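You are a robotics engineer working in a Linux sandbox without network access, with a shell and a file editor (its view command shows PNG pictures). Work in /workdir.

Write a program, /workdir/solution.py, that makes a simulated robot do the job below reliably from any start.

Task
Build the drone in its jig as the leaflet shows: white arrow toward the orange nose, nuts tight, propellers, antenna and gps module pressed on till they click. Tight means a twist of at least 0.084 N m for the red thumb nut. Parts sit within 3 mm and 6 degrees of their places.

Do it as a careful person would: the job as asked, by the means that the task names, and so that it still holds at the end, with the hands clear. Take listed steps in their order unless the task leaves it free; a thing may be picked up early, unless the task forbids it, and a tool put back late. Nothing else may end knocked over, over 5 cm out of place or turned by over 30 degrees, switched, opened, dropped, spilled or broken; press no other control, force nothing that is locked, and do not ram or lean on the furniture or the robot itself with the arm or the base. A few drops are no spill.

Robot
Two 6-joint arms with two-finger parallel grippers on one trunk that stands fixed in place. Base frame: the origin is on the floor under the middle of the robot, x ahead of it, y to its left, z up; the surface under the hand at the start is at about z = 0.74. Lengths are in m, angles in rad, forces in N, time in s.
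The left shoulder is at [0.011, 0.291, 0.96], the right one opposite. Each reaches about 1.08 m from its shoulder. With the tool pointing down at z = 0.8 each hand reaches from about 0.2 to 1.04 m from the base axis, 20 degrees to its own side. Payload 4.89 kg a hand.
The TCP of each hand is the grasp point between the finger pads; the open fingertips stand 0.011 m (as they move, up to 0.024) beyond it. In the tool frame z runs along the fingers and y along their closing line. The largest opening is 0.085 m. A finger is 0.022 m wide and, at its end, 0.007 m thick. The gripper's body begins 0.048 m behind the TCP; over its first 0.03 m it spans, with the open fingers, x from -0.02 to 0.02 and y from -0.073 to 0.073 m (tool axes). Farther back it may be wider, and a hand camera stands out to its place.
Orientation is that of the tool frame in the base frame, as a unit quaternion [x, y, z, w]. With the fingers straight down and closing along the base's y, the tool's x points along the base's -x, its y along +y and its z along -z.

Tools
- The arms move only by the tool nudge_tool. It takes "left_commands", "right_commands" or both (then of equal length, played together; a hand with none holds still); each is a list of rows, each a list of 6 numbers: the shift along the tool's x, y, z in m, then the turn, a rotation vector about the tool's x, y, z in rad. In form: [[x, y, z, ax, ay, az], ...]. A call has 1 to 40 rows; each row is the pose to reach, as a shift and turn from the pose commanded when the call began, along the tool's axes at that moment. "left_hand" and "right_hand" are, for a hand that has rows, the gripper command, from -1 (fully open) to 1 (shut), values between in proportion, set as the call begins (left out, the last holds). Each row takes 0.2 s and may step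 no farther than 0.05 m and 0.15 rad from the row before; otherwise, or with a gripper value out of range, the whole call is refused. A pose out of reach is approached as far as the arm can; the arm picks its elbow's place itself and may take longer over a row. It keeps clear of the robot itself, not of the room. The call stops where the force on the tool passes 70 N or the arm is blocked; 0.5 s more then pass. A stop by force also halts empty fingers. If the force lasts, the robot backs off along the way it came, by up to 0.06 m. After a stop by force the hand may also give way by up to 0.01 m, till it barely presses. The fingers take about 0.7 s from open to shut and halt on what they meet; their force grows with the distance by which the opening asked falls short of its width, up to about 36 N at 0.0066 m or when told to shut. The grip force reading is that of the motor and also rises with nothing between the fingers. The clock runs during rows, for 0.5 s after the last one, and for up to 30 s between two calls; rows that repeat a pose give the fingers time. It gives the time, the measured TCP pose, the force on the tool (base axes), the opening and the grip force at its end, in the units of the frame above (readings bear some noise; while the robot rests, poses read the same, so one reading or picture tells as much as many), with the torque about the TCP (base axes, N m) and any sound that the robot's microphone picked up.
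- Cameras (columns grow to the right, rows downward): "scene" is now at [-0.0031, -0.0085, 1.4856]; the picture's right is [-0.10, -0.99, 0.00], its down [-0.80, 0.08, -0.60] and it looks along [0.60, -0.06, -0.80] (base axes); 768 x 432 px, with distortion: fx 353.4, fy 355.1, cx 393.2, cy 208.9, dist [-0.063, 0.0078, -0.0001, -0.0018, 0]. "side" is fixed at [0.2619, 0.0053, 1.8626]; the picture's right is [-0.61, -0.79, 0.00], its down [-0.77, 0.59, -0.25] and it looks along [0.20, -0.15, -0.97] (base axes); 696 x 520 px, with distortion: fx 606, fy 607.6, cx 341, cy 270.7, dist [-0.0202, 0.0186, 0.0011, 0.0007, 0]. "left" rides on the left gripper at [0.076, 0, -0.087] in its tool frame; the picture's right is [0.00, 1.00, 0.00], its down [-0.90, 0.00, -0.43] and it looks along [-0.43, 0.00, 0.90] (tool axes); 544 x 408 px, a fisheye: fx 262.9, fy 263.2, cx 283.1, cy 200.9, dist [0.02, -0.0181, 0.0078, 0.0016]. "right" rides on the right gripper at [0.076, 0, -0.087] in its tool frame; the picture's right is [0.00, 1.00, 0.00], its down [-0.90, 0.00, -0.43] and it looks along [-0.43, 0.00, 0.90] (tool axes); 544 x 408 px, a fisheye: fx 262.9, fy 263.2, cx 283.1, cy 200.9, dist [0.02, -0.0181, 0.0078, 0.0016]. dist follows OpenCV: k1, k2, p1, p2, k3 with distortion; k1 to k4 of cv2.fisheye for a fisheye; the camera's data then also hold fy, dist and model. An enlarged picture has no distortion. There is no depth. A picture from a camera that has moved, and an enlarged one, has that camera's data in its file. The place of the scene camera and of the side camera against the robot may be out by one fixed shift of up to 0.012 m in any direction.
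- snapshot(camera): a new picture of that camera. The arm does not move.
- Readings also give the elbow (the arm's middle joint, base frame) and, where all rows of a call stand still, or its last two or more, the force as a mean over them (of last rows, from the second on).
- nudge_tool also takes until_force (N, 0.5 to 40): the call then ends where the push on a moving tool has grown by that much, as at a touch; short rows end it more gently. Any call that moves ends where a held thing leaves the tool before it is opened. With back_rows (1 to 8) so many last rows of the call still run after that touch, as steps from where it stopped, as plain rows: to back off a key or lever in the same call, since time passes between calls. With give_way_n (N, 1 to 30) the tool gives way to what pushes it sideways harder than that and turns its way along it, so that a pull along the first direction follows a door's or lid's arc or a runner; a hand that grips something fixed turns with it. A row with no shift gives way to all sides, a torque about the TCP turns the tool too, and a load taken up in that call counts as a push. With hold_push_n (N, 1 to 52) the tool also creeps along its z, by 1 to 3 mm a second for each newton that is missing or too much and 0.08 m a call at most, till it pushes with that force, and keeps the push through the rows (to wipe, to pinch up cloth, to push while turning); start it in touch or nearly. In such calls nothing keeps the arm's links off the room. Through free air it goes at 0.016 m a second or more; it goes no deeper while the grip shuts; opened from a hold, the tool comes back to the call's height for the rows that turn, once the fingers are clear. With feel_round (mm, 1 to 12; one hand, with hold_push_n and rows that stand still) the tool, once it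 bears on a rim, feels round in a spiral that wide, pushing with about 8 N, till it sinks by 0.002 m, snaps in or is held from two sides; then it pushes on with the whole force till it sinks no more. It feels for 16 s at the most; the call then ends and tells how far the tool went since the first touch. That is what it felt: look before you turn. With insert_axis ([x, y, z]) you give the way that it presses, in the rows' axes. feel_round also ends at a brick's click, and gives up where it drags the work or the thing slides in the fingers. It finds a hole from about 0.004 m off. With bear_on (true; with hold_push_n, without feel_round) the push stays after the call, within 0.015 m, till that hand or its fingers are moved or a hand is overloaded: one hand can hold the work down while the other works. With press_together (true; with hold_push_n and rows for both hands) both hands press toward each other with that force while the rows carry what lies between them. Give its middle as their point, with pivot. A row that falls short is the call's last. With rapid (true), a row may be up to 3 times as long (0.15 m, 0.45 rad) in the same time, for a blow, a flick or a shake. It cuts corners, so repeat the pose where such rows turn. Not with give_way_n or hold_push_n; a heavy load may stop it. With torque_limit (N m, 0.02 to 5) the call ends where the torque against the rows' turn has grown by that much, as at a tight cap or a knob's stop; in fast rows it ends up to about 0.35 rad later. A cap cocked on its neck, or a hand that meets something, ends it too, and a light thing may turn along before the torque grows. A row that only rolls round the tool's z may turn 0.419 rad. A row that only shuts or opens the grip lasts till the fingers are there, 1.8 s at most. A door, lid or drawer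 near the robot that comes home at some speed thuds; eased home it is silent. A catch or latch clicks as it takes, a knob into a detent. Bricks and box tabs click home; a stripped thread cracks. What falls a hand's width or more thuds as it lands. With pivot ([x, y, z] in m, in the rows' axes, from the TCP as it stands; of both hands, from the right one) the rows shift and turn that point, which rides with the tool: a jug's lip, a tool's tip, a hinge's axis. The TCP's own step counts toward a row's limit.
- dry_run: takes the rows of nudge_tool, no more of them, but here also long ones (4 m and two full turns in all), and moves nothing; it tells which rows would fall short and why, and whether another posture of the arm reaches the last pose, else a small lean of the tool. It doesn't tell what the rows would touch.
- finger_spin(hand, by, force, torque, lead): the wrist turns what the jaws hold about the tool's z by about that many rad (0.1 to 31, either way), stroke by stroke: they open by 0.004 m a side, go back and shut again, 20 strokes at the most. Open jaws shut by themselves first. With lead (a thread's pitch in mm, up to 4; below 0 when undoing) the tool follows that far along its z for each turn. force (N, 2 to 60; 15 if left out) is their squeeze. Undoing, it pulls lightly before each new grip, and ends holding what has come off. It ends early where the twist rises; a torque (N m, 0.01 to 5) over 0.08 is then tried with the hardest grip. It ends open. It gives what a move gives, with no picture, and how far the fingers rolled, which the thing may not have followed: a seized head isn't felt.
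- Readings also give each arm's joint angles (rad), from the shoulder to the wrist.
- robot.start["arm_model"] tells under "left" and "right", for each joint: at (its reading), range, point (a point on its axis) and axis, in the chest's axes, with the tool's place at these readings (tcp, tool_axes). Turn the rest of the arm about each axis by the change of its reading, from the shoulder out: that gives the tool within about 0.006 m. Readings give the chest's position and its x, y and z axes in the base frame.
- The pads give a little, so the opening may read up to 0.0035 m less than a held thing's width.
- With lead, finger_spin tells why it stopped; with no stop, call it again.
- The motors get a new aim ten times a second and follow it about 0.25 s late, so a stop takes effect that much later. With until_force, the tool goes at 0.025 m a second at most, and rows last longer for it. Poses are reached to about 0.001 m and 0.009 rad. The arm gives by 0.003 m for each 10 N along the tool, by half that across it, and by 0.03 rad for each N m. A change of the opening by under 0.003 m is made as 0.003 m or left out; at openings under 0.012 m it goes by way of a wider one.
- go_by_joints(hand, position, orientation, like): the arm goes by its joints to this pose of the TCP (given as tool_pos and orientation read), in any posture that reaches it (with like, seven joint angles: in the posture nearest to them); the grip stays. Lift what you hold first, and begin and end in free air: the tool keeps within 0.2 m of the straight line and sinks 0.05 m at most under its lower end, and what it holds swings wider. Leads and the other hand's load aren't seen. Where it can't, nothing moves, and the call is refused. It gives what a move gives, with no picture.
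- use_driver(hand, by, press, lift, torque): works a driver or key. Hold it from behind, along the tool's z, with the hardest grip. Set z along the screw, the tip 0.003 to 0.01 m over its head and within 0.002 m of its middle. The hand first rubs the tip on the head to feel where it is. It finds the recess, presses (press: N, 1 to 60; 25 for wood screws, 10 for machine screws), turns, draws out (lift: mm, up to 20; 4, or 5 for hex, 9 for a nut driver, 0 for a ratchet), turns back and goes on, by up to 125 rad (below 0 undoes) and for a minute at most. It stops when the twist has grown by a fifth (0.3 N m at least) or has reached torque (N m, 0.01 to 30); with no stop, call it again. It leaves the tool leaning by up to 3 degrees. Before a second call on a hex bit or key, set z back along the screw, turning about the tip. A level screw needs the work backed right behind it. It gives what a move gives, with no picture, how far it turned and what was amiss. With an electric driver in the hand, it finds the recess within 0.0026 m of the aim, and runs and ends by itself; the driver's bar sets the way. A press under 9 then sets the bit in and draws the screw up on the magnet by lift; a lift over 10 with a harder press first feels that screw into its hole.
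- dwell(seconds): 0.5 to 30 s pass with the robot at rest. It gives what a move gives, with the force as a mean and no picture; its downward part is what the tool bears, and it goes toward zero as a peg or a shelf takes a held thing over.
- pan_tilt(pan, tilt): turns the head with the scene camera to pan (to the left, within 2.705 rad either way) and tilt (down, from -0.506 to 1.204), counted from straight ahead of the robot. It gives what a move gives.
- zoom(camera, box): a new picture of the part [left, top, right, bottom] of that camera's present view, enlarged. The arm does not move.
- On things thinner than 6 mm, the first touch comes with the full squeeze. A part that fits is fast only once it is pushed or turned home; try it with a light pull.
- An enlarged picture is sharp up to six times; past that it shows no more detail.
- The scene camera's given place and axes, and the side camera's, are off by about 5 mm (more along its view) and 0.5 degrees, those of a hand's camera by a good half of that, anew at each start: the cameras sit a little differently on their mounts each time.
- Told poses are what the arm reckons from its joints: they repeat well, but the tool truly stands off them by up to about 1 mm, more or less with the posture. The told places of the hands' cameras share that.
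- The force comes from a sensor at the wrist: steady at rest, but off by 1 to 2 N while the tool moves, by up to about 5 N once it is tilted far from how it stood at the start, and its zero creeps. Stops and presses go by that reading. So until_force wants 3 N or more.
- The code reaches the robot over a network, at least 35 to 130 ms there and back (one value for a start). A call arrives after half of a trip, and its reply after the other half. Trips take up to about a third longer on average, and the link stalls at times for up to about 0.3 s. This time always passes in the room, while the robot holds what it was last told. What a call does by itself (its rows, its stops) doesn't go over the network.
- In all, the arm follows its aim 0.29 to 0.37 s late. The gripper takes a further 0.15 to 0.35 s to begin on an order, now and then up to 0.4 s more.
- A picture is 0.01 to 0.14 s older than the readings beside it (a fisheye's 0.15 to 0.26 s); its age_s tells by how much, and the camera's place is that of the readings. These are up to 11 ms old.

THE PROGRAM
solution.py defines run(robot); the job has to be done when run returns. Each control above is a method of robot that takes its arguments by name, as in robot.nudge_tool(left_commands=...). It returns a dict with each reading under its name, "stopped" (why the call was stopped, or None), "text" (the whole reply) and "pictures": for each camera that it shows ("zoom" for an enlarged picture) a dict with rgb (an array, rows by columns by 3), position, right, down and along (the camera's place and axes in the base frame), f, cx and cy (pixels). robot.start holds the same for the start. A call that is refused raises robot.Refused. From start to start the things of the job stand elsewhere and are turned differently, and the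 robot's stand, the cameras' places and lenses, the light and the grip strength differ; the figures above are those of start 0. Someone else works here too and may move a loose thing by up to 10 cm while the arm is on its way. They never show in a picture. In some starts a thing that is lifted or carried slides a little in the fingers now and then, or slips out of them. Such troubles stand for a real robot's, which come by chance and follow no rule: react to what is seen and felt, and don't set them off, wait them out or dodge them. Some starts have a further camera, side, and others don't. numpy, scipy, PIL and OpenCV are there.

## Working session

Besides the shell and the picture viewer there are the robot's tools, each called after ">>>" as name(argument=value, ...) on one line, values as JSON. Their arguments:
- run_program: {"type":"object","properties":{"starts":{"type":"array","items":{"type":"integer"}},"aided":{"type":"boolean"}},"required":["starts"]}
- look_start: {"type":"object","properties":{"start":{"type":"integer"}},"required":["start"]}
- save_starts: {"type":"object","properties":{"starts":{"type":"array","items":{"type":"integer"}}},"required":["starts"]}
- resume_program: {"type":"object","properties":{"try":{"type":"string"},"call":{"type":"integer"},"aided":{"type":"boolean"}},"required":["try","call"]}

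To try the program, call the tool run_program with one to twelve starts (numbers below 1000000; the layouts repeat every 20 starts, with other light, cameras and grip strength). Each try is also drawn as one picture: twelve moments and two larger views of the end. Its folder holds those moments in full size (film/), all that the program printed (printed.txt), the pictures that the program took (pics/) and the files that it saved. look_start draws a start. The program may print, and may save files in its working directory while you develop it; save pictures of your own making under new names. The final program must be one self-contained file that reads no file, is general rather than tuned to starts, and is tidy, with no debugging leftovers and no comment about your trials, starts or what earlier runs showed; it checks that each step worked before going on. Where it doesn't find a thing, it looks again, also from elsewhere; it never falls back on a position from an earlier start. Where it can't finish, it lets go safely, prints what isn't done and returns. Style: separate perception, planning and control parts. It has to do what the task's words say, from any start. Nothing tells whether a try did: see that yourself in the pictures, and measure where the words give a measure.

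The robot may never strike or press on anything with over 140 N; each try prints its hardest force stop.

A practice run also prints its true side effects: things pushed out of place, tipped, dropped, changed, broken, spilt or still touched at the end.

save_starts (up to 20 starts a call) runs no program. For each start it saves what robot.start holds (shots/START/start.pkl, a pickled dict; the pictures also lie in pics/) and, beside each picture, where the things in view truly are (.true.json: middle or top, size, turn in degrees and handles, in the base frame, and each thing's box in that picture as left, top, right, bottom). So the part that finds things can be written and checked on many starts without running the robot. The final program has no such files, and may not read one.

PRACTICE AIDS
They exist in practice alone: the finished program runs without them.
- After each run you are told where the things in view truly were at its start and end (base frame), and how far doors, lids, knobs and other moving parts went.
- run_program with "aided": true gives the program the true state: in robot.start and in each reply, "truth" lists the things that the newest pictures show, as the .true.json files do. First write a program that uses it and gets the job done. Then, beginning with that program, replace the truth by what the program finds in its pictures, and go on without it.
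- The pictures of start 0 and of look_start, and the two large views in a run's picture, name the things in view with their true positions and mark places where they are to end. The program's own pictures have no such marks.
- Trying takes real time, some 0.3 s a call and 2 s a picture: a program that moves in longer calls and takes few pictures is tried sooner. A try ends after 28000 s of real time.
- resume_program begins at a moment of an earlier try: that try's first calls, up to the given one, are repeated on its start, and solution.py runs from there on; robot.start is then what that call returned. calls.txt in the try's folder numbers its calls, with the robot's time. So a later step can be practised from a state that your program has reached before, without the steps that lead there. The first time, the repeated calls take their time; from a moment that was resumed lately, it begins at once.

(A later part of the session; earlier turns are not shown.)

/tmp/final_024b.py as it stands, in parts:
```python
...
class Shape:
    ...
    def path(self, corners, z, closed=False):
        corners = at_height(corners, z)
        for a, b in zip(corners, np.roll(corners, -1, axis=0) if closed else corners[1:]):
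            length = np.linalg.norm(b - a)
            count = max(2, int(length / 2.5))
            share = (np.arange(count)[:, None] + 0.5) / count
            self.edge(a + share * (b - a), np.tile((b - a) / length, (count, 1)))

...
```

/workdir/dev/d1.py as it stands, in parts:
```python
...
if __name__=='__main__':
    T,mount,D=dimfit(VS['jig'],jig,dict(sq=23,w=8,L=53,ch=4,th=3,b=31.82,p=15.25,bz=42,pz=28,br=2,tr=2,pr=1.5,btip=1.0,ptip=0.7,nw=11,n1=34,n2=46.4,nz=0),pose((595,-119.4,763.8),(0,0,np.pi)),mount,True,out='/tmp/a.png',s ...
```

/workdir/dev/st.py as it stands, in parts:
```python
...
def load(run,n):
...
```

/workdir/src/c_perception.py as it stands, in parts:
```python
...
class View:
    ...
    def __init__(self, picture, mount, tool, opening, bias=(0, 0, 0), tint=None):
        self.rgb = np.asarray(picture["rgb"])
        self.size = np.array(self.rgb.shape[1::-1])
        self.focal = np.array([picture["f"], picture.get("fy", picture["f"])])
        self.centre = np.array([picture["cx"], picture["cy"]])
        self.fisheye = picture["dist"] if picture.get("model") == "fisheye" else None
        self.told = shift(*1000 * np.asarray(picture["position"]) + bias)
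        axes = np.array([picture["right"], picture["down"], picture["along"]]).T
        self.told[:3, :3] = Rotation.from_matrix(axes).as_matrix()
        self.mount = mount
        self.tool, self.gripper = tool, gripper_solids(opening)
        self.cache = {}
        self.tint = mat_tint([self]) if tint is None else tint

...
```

```bash
cd /workdir && cat src/e_control.py
```

```text
# ======================================================================================
# Control
# ======================================================================================

SURVEY_BOXES = ([100, 15, 315, 250], [251, 15, 466, 250])


class Mishap(Exception):
    """A step didn't work out; it may be tried again."""


class Dropped(Mishap):
    def __init__(self, item):
        super().__init__(f"the {item.shape.name} has slipped out of the fingers")
        self.item = item


class Rig:
    """The robot and its newest readings."""

    def __init__(self, robot):
        self.robot, self.readings = robot, dict(robot.start)
        self.hands = [Hand(self, "left"), Hand(self, "right")]

    def call(self, name, **arguments):
        try:
            reply = getattr(self.robot, name)(**arguments)
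        except self.robot.Refused as refusal:
            raise Mishap(f"{name} was refused: {refusal}") from refusal
        self.readings.update(reply)
        return reply


class Hand:
    """One arm with its gripper and camera."""

    def __init__(self, rig, name):
        self.rig, self.name = rig, name
        self.arm = ArmModel(rig.robot.start, name)
        self.side = np.sign(self.arm.shoulder[1])
        self.mount = np.eye(4)      # where the camera truly sits against its told place
        self.bias = np.zeros(3)     # where the tool truly stands against its told place
        self.lens = View(rig.robot.start["pictures"][name], self.mount, self.pose, self.opening)
        self.tint = self.lens.tint      # of the mat, as the camera shows it
        self.item, self.held = None, None       # what the fingers hold, and its pose in the tool's axes
        self.parked = False

    def reading(self, key):
        return self.rig.readings[f"{self.name}_{key}"]

    @property
    def pose(self):
        matrix = shift(*1000 * np.array(self.reading("tool_pos")) + self.bias)
        matrix[:3, :3] = Rotation.from_quat(self.reading("orientation")).as_matrix()
        return matrix

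    @property
    def opening(self):
        return 1000 * self.reading("grip_width")

    def facing(self, tool):
        """The direction of the camera's side at a tool pose, if the wrist can keep it with the fingers down."""
        roll = self.arm.bend(tool_down(tool[:3, 3], heading(tool)))[1]
        return heading(tool) + roll - np.clip(roll, -2.6, 2.6)

    def sight(self):
        """The camera's whole view from where the hand stands, without a picture."""
        view = copy(self.lens)
        view.told, view.mount = self.pose @ inverse(view.tool) @ view.told, self.mount
        view.tool, view.gripper = self.pose, gripper_solids(self.opening)
        return view

    def look(self, things, margin):
        """An enlarged picture of what can be seen of these items, with a margin (mm) around them."""
        view = self.sight()
        pixels = np.vstack([view.project(apply(things[0].pose, things[0].shape.middle)),
                            *(edge_pixels(view, thing.shape, thing.pose) for thing in things)])
        low, high = pixels.min(axis=0), pixels.max(axis=0)
        scale = view.focal[0] / np.linalg.norm(things[0].key - view.eye)
        half = np.clip((high - low).max() / 2 + margin * scale, 45, 125)
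        middle = np.clip((low + high) / 2, half, view.size - half)
        return self.zoom([*middle - half, *middle + half])

    def zoom(self, box):
        reply = self.rig.call("zoom", camera=self.name, box=[float(edge) for edge in box])
        return View(reply["pictures"]["zoom"], self.mount, self.pose, self.opening, self.bias, self.tint)

    def overlook(self):
        """Two wide pictures of the mat, which also tell the camera's colour cast."""
        views = [self.zoom(box) for box in SURVEY_BOXES]
        self.tint = mat_tint(views)
        for view in views:
            view.tint = self.tint
        return views

    def nudge(self, rows, opening, **options):
        self.parked = False
        if opening is not None:
            options[f"{self.name}_hand"] = float(np.clip(1 - 2 * opening / MAX_OPENING, -1, 1))
        reply = self.rig.call("nudge_tool", **{f"{self.name}_commands": rows}, **options)
        if self.item and (self.opening < 3 or "left the tool" in (reply["stopped"] or "")):
            item, self.item = self.item, None
            item.pose = self.pose @ self.held
            raise Dropped(item)
        return reply

    def play(self, poses, opening=None, **options):
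        """One call that takes the tool through these poses."""
        rows = np.array([untwist(inverse(self.pose) @ p) for p in poses]) * [1e-3, 1e-3, 1e-3, 1, 1, 1]
        return self.nudge(rows.tolist(), opening, **options)

    def follow(self, corners, opening=None, within=6.0):
        """Go through free air along a line of poses, gently with a load, and come to rest at the last."""
        poses = paced([self.pose, *corners], *((25, 0.2) if self.item else (70, 0.3)))
        poses += poses[-1:] * 2
        while poses:
            count = next((k for k, row in enumerate(poses[:40]) if k and angle_between(self.pose, row) > 2.7), 40)
            reply = self.play(poses[:count], opening, rapid=True)
            if reply["stopped"]:
                raise Mishap(f"the {self.name} hand was stopped: {reply['stopped']}")
            poses = poses[count:]
        if np.linalg.norm((self.pose - corners[-1])[:3, 3]) > within:
            raise Mishap(f"the {self.name} hand fell short")

    def way_over(self, bench, target, opening):
        points = gripper_points(round(max(self.opening, opening or 0)))
        if self.item:
            points = np.vstack([points, apply(self.held, part_points(self.item.shape))])
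        return route(bench, bench.heights([self.item]), self.arm, self.pose, target, points)

    def travel(self, bench, target, opening=None):
        """Go to a pose, over whatever stands between; if it is cramped there, feel the way down."""
        way = self.way_over(bench, target, opening)
        if self.item or crowding(bench, bench.heights(), target, opening) < CRAMPED:
            return self.follow([*way, target], opening)
        self.follow(way, opening, within=np.inf)
        if self.play(paced([self.pose, target], 8, 0.1)[-38:] + [target] * 2, until_force=6)["stopped"]:
            raise Mishap(f"the {self.name} hand has met something")

    def hover(self, bench, target, sight, opening=None):
        """Go as near to a pose as reach and room allow, still facing the point sight."""
        self.follow(self.way_over(bench, self.arm.within_reach(target, sight), opening), opening, within=np.inf)

    def advance(self, way, limit, pace=3.0):
        """Move straight by the vector way, pace mm a row, unless the push grows by limit first; end at ease."""
        count = min(int(np.linalg.norm(way) / pace) + 1, 40)
        poses = [shift(*way * share) @ self.pose for share in np.arange(1, count + 1) / count]
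        reply = self.play(poses, until_force=limit)
        lag = (poses[-1] - self.pose)[:3, 3]
        if not reply["stopped"] and np.linalg.norm(lag) > 1.5:
            self.play([shift(*-lag) @ self.pose])
        return reply

    def gap(self, seat):
        """How far the held part stands over its seat."""
        return (inverse(seat) @ self.pose @ self.held)[2, 3]

    def feel_round(self, way):
        """Press the held part along way and circle till it slips into its hole."""
        axis = self.pose[:3, :3].T @ way
        self.play([self.pose] * 2, hold_push_n=8, feel_round=2.5, insert_axis=axis.tolist())

    @property
    def roll_room(self):
        """How far the wrist may still roll about the tool's z, forward and back."""
        return np.array([MOST_ROLL, -MOST_ROLL]) - self.arm.bend(self.pose)[1]

    def roll(self, angle, lead=0.0, opening=None, **options):
        """Set the fingers, then turn about the tool's z, going along it by lead for each full turn."""
        angles = [0.0] * (4 if opening else 0) + np.linspace(0, angle, int(abs(angle) / 0.41) + 2)[1:].tolist()
        return self.nudge([[0, 0, 1e-3 * lead * a / (2 * np.pi), 0, 0, a] for a in angles], opening, **options)

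    def spin(self, angle, torque, lead):
        """Turn a nut stroke by stroke; tells how far the fingers rolled and whether the torque was reached."""
        reply = self.rig.call("finger_spin", hand=self.name, by=angle, force=20, torque=torque, lead=lead)
        return abs(reply["fingers rolled"]), "torque asked for" in (reply["stopped"] or "")

    def set_fingers(self, opening):
        return self.play([self.pose], opening)

    def let_go(self, distance):
        """Open the fingers a little and raise them."""
        self.item = None
        self.set_fingers(min(self.opening + 8, MAX_OPENING))
        self.follow([raised(self.pose, distance)], within=np.inf)

    def set_down(self):
        """Lower the held part till it touches, and let it go."""
        item = self.item
        self.advance(np.array([0, 0, MAT_Z - 8 - lowest(item.shape, self.pose @ self.held)]), 3, pace=1.5)
        item.pose = self.pose @ self.held
        self.let_go(30)


def paced(corners, longest, widest):
    """Rows along a line of poses, no longer and no wider than given, that stop at its sharp corners."""
    moves = np.array([untwist(inverse(a) @ b) for a, b in zip(corners, corners[1:])])
    steps = np.diff([corner[:3, 3] for corner in corners], axis=0)
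    times = np.maximum(np.linalg.norm(steps, axis=1) / longest, np.linalg.norm(moves[:, 3:], axis=1) / widest)
    upright = [np.hypot(*step[:2]) < 0.2 * abs(step[2]) for step in steps]
    rows = []
    for _, leg in itertools.groupby(np.flatnonzero(times > 1e-3), key=lambda k: upright[k]):
        leg = list(leg)
        ends = np.cumsum(times[leg])
        for moment in np.linspace(0, ends[-1], int(np.ceil(ends[-1])) + 1)[1:]:
            n = min(np.searchsorted(ends, moment), len(leg) - 1)
            k, share = leg[n], 1 - (ends[n] - moment) / times[leg[n]]
            rows.append(corners[k] @ twist(share * moves[k]))
        rows.append(rows[-1])
    return rows[:-1] or corners[-1:]
```

```bash
cd /workdir && cat > dev/pv.py <<'E'
import sys,glob,os,cv2,numpy as np
# pv.py RUN_START from to  -> montage of the program's own pictures
d='/workdir/runs/%s_start%s/pics/'%tuple(sys.argv[1].split('_'))
a,b=int(sys.argv[2]),int(sys.argv[3]); S=int(os.environ.get('S',380)); C=int(os.environ.get('C',4))
fs=[f for f in sorted(glob.glob(d+'*_zoom.png')) if a<=int(os.path.basename(f).split('_')[0])<=b]
ims=[]
for f in fs:
    im=cv2.imread(f); k=S/max(im.shape[:2]); im=cv2.resize(im,None,fx=k,fy=k,interpolation=cv2.INTER_AREA)
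    c=np.zeros((S,S,3),np.uint8); c[:im.shape[0],:im.shape[1]]=im
    cv2.putText(c,os.path.basename(f)[:3],(4,18),0,0.6,(0,255,255),2); ims.append(c)
while len(ims)%C: ims.append(np.zeros((S,S,3),np.uint8))
cv2.imwrite('/tmp/a.png',np.vstack([np.hstack(ims[i:i+C]) for i in range(0,len(ims),C)]))
print(len(fs))
E
sed -n 262,335p runs/034_start111/calls.txt | awk '{printf "%s:%s:%s ", $1,$2,substr($4,1,4)}'; echo; python3 dev/pv.py 034_111 266 316
```

```text
262:380.8:zoom 263:382.6:nudg 264:382.7:zoom 265:384.1:nudg 266:385.8:nudg 267:387.7:nudg 268:389.4:nudg 269:393.9:nudg 270:394.0:zoom 271:394.1:zoom 272:395.6:nudg 273:397.8:nudg 274:399.9:nudg 275:401.9:nudg 276:402.0:zoom 277:402.1:zoom 278:404.5:nudg 279:422.4:nudg 280:423.6:nudg 281:424.9:nudg 282:426.2:nudg 283:426.3:zoom 284:428.3:nudg 285:428.4:zoom 286:430.2:nudg 287:430.2:zoom 288:431.6:nudg 289:433.3:nudg 290:434.6:nudg 291:436.2:nudg 292:439.1:nudg 293:439.2:zoom 294:439.3:zoom 295:440.7:nudg 296:442.9:nudg 297:445.0:nudg 298:447.1:nudg 299:447.2:zoom 300:447.3:zoom 301:448.6:nudg 302:450.6:nudg 303:460.9:nudg 304:462.3:nudg 305:464.2:nudg 306:493.2:fing 307:533.9:fing 308:583.7:fing 309:634.2:fing 310:684.5:fing 311:735.2:fing 312:736.5:nudg 313:737.8:nudg 314:738.9:nudg 315:740.2:nudg 316:742.1:nudg 317:742.2:zoom 318:743.9:nudg 319:744.0:zoom 320:745.3:nudg 321:745.4:zoom 322:748.8:nudg 323:748.9:zoom 324:749.0:zoom 325:750.7:nudg 326:752.8:nudg 327:752.9:zoom 328:752.9:zoom 329:759.4:nudg 330:762.1:nudg 331:762.2:zoom 332:763.5:nudg 333:763.6:zoom 334:766.6:nudg 335:766.7:zoom 
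16
```

View /tmp/a.png

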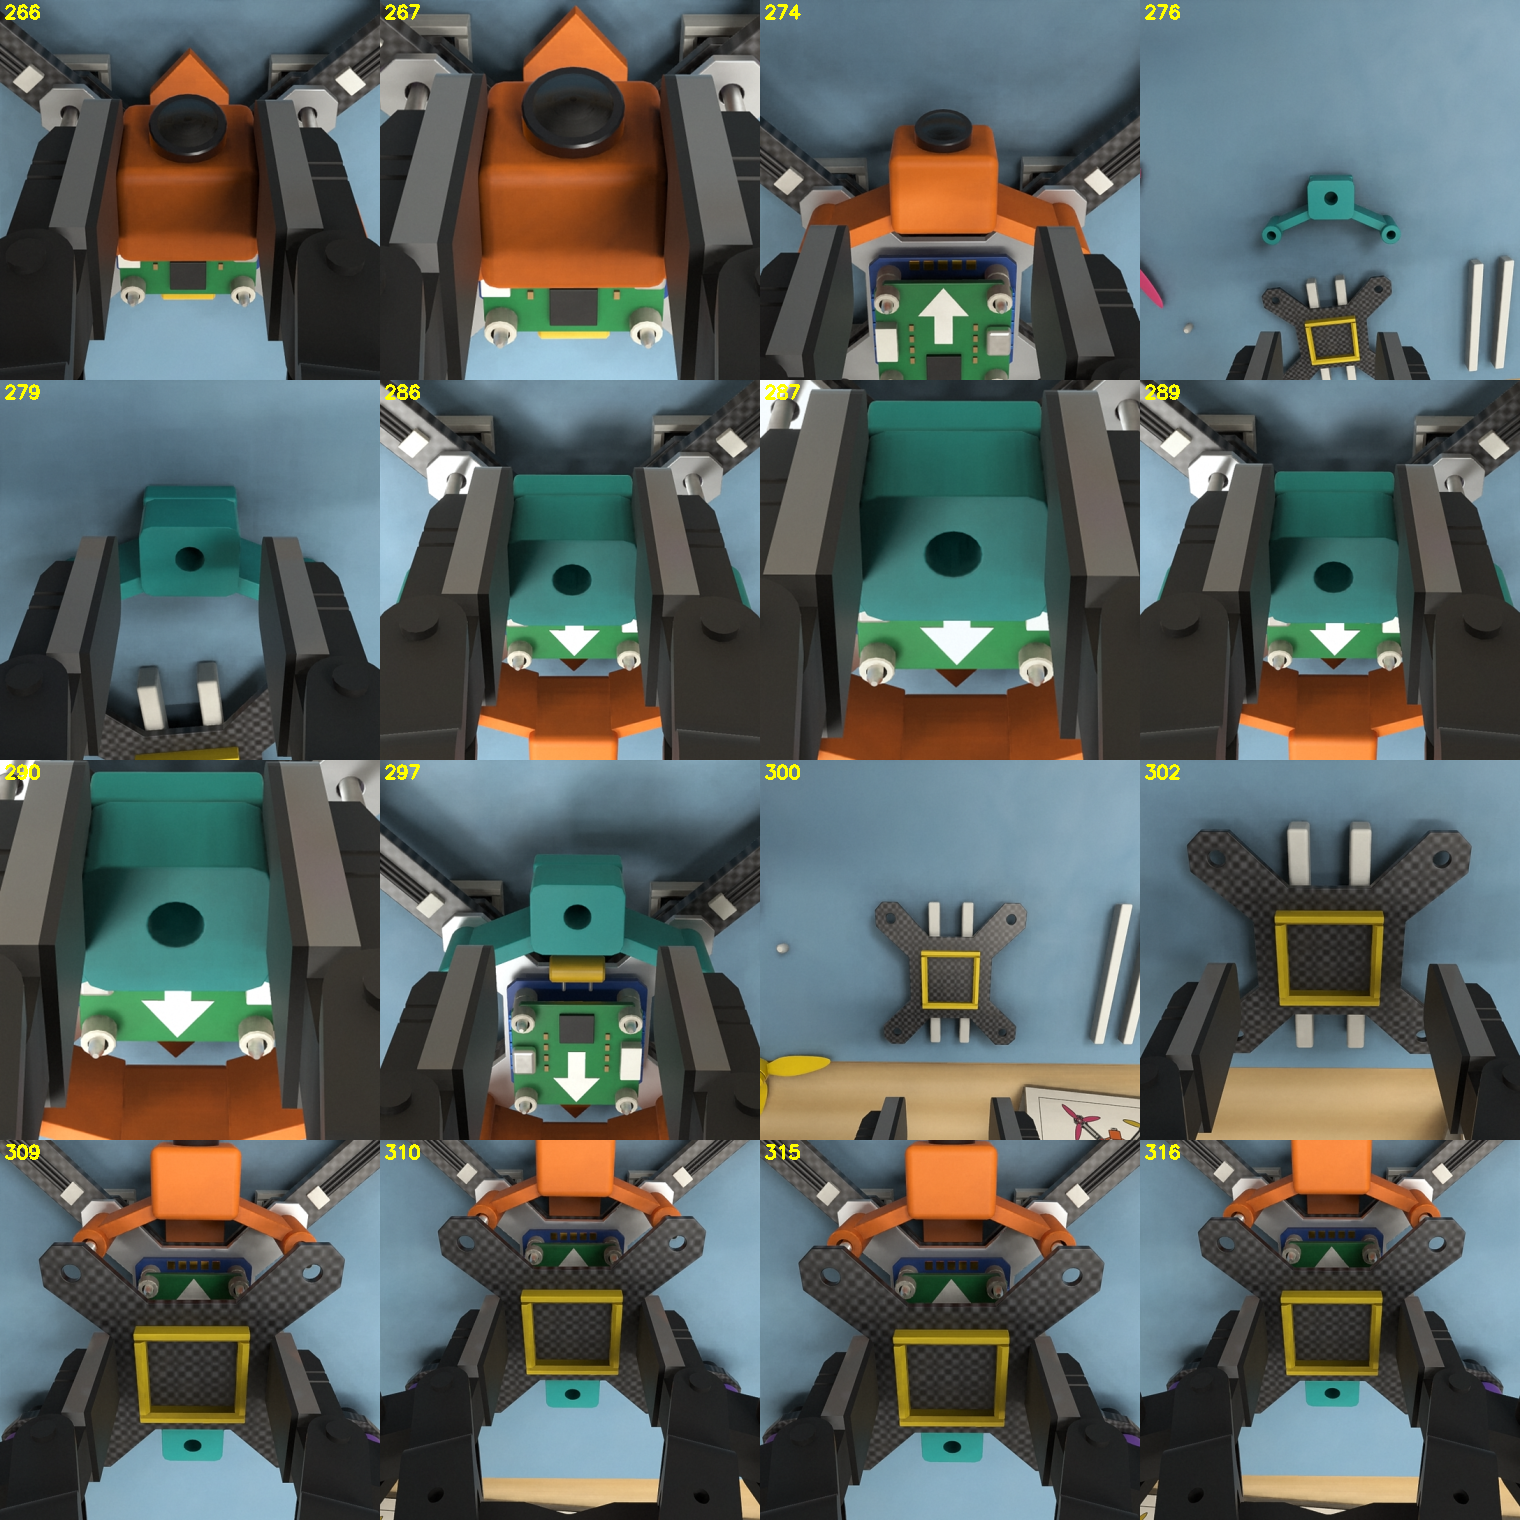

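```bash
cd /workdir && cat > dev/pv.py <<'E'
import sys,glob,os,cv2,json,numpy as np
# pv.py RUN_START from to  -> montage of the program's own pictures, by call number
r='/workdir/runs/%s_start%s/'%tuple(sys.argv[1].split('_'))
a,b=int(sys.argv[2]),int(sys.argv[3]); S=int(os.environ.get('S',380)); C=int(os.environ.get('C',4))
calls=[int(l.split()[0]) for l in open(r+'calls.txt') if l.split()[-1]=='zoom']
fs=sorted(glob.glob(r+'pics/*_zoom.png'),key=lambda f:int(os.path.basename(f).split('_')[0]))
print(len(calls),len(fs))
ims=[]
for n,f in zip(calls,fs):
    if not a<=n<=b: continue
    im=cv2.imread(f); k=S/max(im.shape[:2]); im=cv2.resize(im,None,fx=k,fy=k,interpolation=cv2.INTER_AREA)
    c=np.zeros((S,S,3),np.uint8); c[:im.shape[0],:im.shape[1]]=im
    cv2.putText(c,str(n),(4,18),0,0.6,(0,255,255),2); ims.append(c)
    j=json.load(open(f[:-3]+'json')); print(n,os.path.basename(f),np.round(1000*np.array(j['position']),1))
while len(ims)%C: ims.append(np.zeros((S,S,3),np.uint8))
cv2.imwrite('/tmp/a.png',np.vstack([np.hstack(ims[i:i+C]) for i in range(0,len(ims),C)]))
E
python3 dev/pv.py 034_111 262 324
```

```text
222 222
262 300_zoom.png [ 816.5 -301.9  960.3]
264 302_zoom.png [ 782.2 -300.4  887.7]
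270 309_zoom.png [666.6 -20.8 914.8]
271 310_zoom.png [666.6 -20.8 914.8]
276 315_zoom.png [666.9 -17.9 913.1]
277 316_zoom.png [666.9 -17.9 913.1]
283 323_zoom.png [663.9 -16.2 924.1]
285 325_zoom.png [ 589.6 -139.4  953.5]
287 327_zoom.png [ 555.1 -149.4  890. ]
293 333_zoom.png [637.6 -70.  923.3]
294 334_zoom.png [637.6 -70.  923.3]
299 340_zoom.png [637.3 -69.8 923.5]
300 341_zoom.png [637.3 -69.8 923.5]
317 364_zoom.png [ 697.8  -19.  1020.3]
319 366_zoom.png [670.7 -51.7 996.2]
321 368_zoom.png [626.3 -89.9 985.7]
323 370_zoom.png [ 657.3 -266.5 1168.5]
324 371_zoom.png [ 657.3 -266.4 1168.5]
```

View /tmp/a.png

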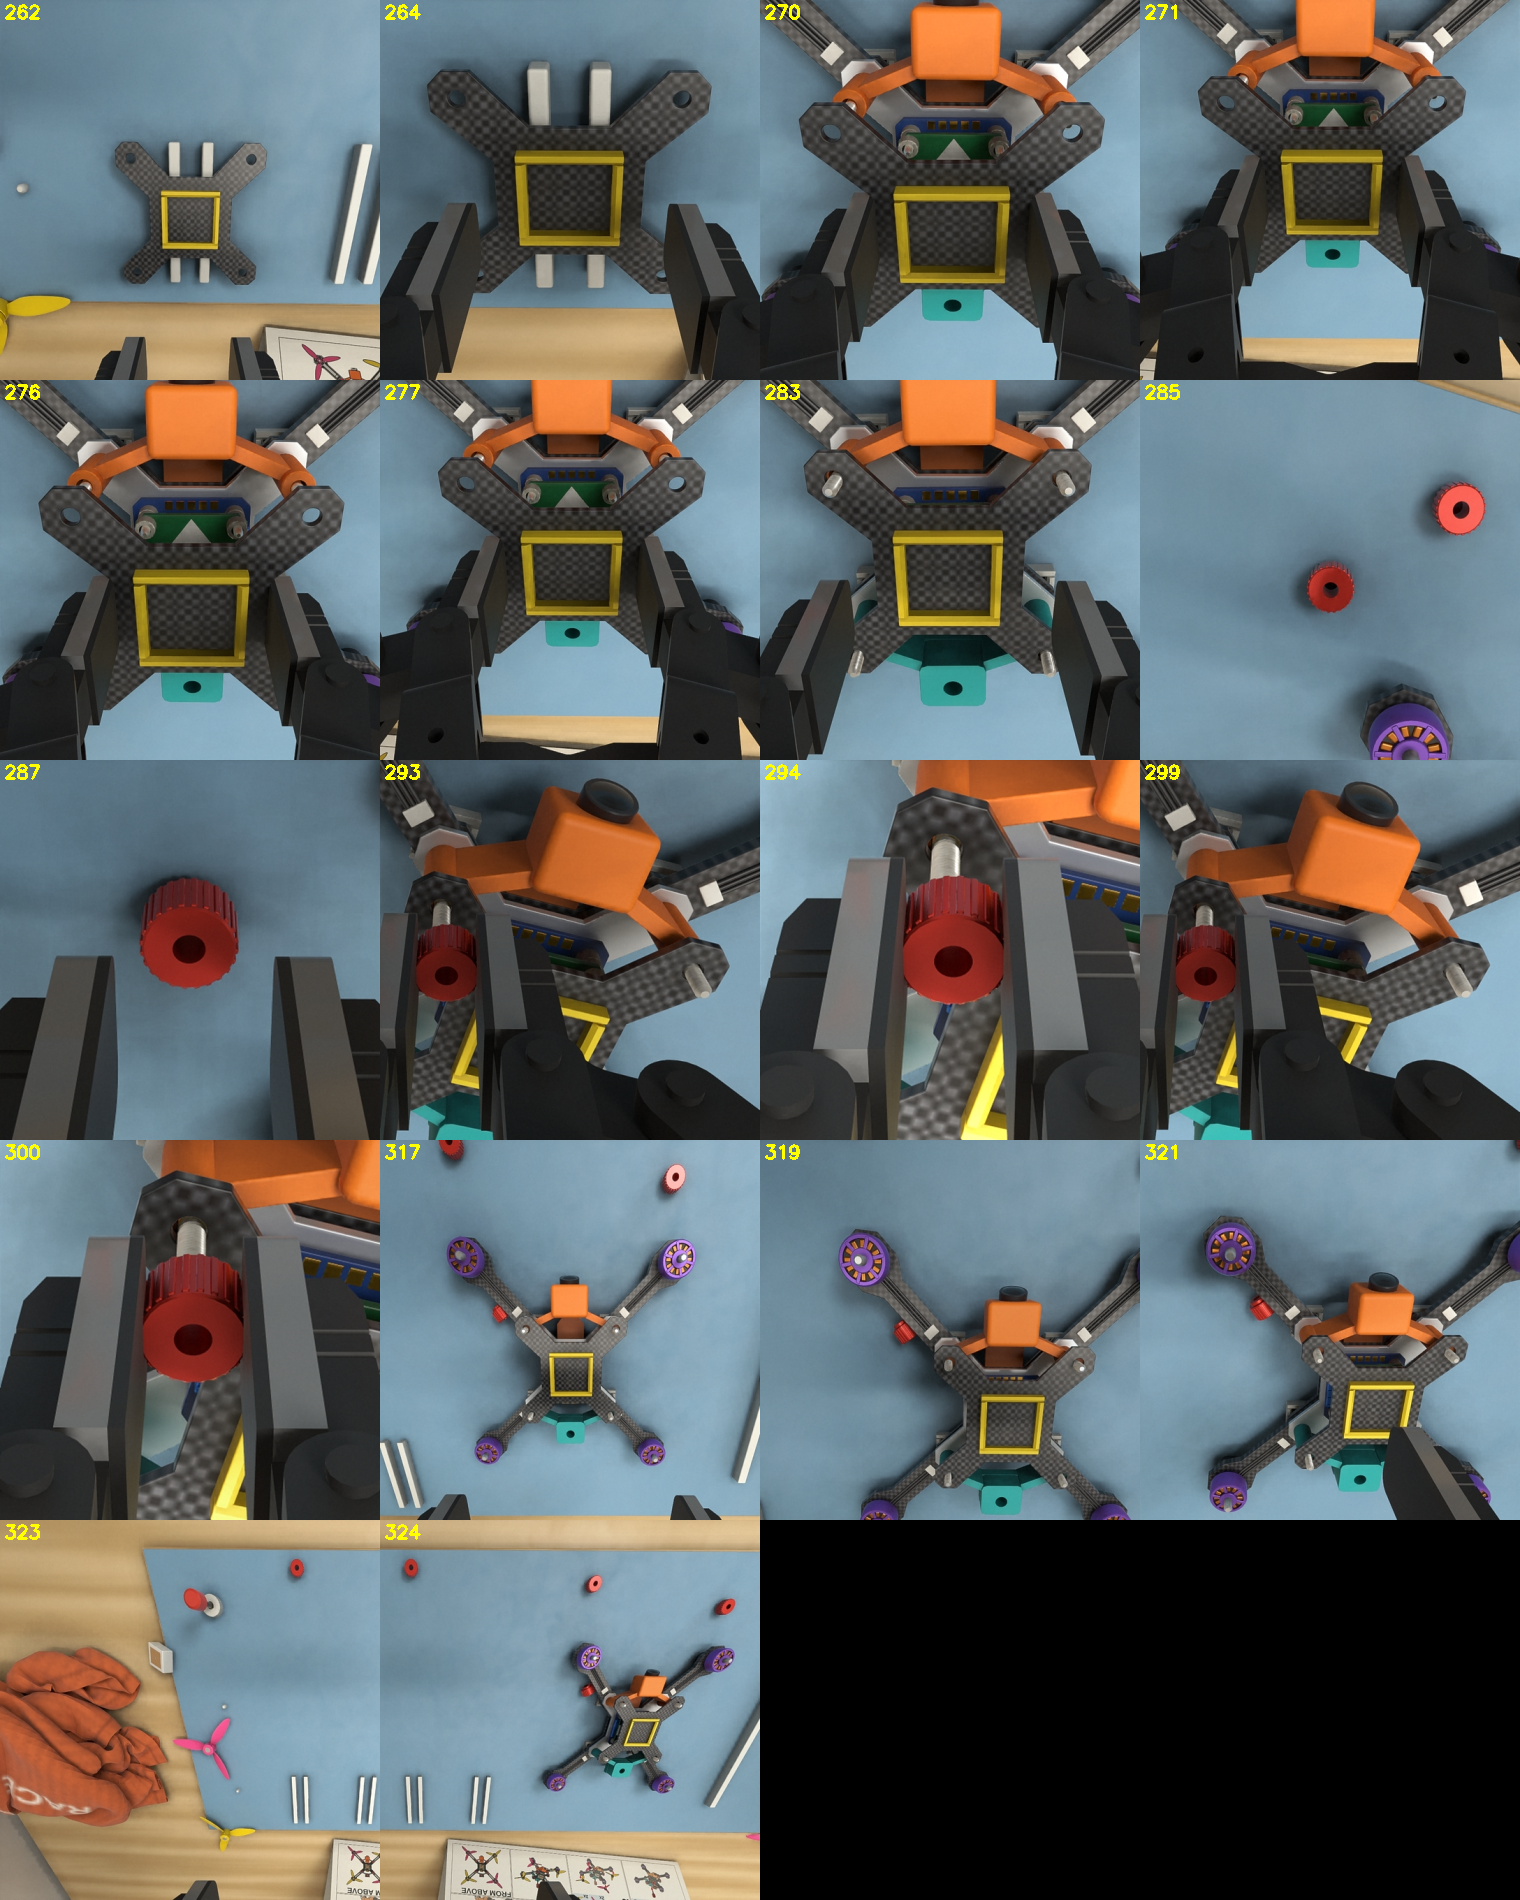

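```bash
cd /workdir && sed -n 236,325p runs/034_start109/calls.txt | awk '{printf "%s:%s:%s ", $1,$2,substr($4,1,4)}'; echo; python3 dev/pv.py 034_109 272 312
```

```text
236:337.5:nudg 237:338.4:nudg 238:339.7:nudg 239:341.0:nudg 240:341.0:zoom 241:343.1:nudg 242:343.2:zoom 243:345.1:nudg 244:345.1:zoom 245:346.5:nudg 246:348.2:nudg 247:349.5:nudg 248:351.2:nudg 249:353.9:nudg 250:354.0:zoom 251:354.1:zoom 252:355.6:nudg 253:357.9:nudg 254:359.3:nudg 255:361.6:nudg 256:366.8:nudg 257:371.5:nudg 258:376.2:nudg 259:380.9:nudg 260:385.4:nudg 261:390.1:nudg 262:394.8:nudg 263:399.7:nudg 264:404.4:nudg 265:408.9:nudg 266:413.6:nudg 267:418.4:nudg 268:421.7:nudg 269:438.4:fing 270:458.9:fing 271:460.4:nudg 272:461.7:nudg 273:461.8:zoom 274:464.2:nudg 275:464.3:zoom 276:466.1:nudg 277:466.1:zoom 278:467.5:nudg 279:468.8:nudg 280:471.1:nudg 281:473.4:nudg 282:473.5:zoom 283:476.4:nudg 284:476.5:zoom 285:476.5:zoom 286:478.3:nudg 287:480.4:nudg 288:480.4:zoom 289:480.5:zoom 290:483.4:nudg 291:483.5:zoom 292:485.5:nudg 293:485.6:zoom 294:486.9:nudg 295:488.8:nudg 296:490.3:nudg 297:492.0:nudg 298:496.3:nudg 299:496.4:zoom 300:496.4:zoom 301:497.9:nudg 302:497.9:zoom 303:498.0:zoom 304:500.4:nudg 305:501.3:nudg 306:502.2:nudg 307:503.5:nudg 308:506.0:nudg 309:510.7:nudg 310:515.4:nudg 311:516.5:nudg 312:517.8:nudg 313:519.3:nudg 314:520.6:nudg 315:523.9:nudg 316:526.2:nudg 317:526.3:zoom 318:529.5:nudg 319:531.9:nudg 320:531.9:zoom 321:533.2:nudg 322:533.3:zoom 323:536.6:nudg 324:536.6:zoom 325:536.7:zoom 
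211 211
273 315_zoom.png [739.7  -9.4 932.9]
275 317_zoom.png [ 653.3 -222.5  952.2]
277 319_zoom.png [ 619.3 -231.   889. ]
282 324_zoom.png [ 751.9   29.3 1024.4]
284 326_zoom.png [ 713.5  276.2 1167.9]
285 327_zoom.png [ 713.5  276.1 1167.9]
288 330_zoom.png [ 712.7 -223.2 1167.2]
289 331_zoom.png [ 712.7 -223.2 1167.2]
291 333_zoom.png [ 602.4 -269.   977.2]
293 335_zoom.png [ 547.8 -268.2  879.9]
299 342_zoom.png [699.9 -40.  924.6]
300 343_zoom.png [699.9 -40.  924.6]
302 345_zoom.png [695.9 -41.7 922.8]
303 346_zoom.png [695.9 -41.7 922.8]
```

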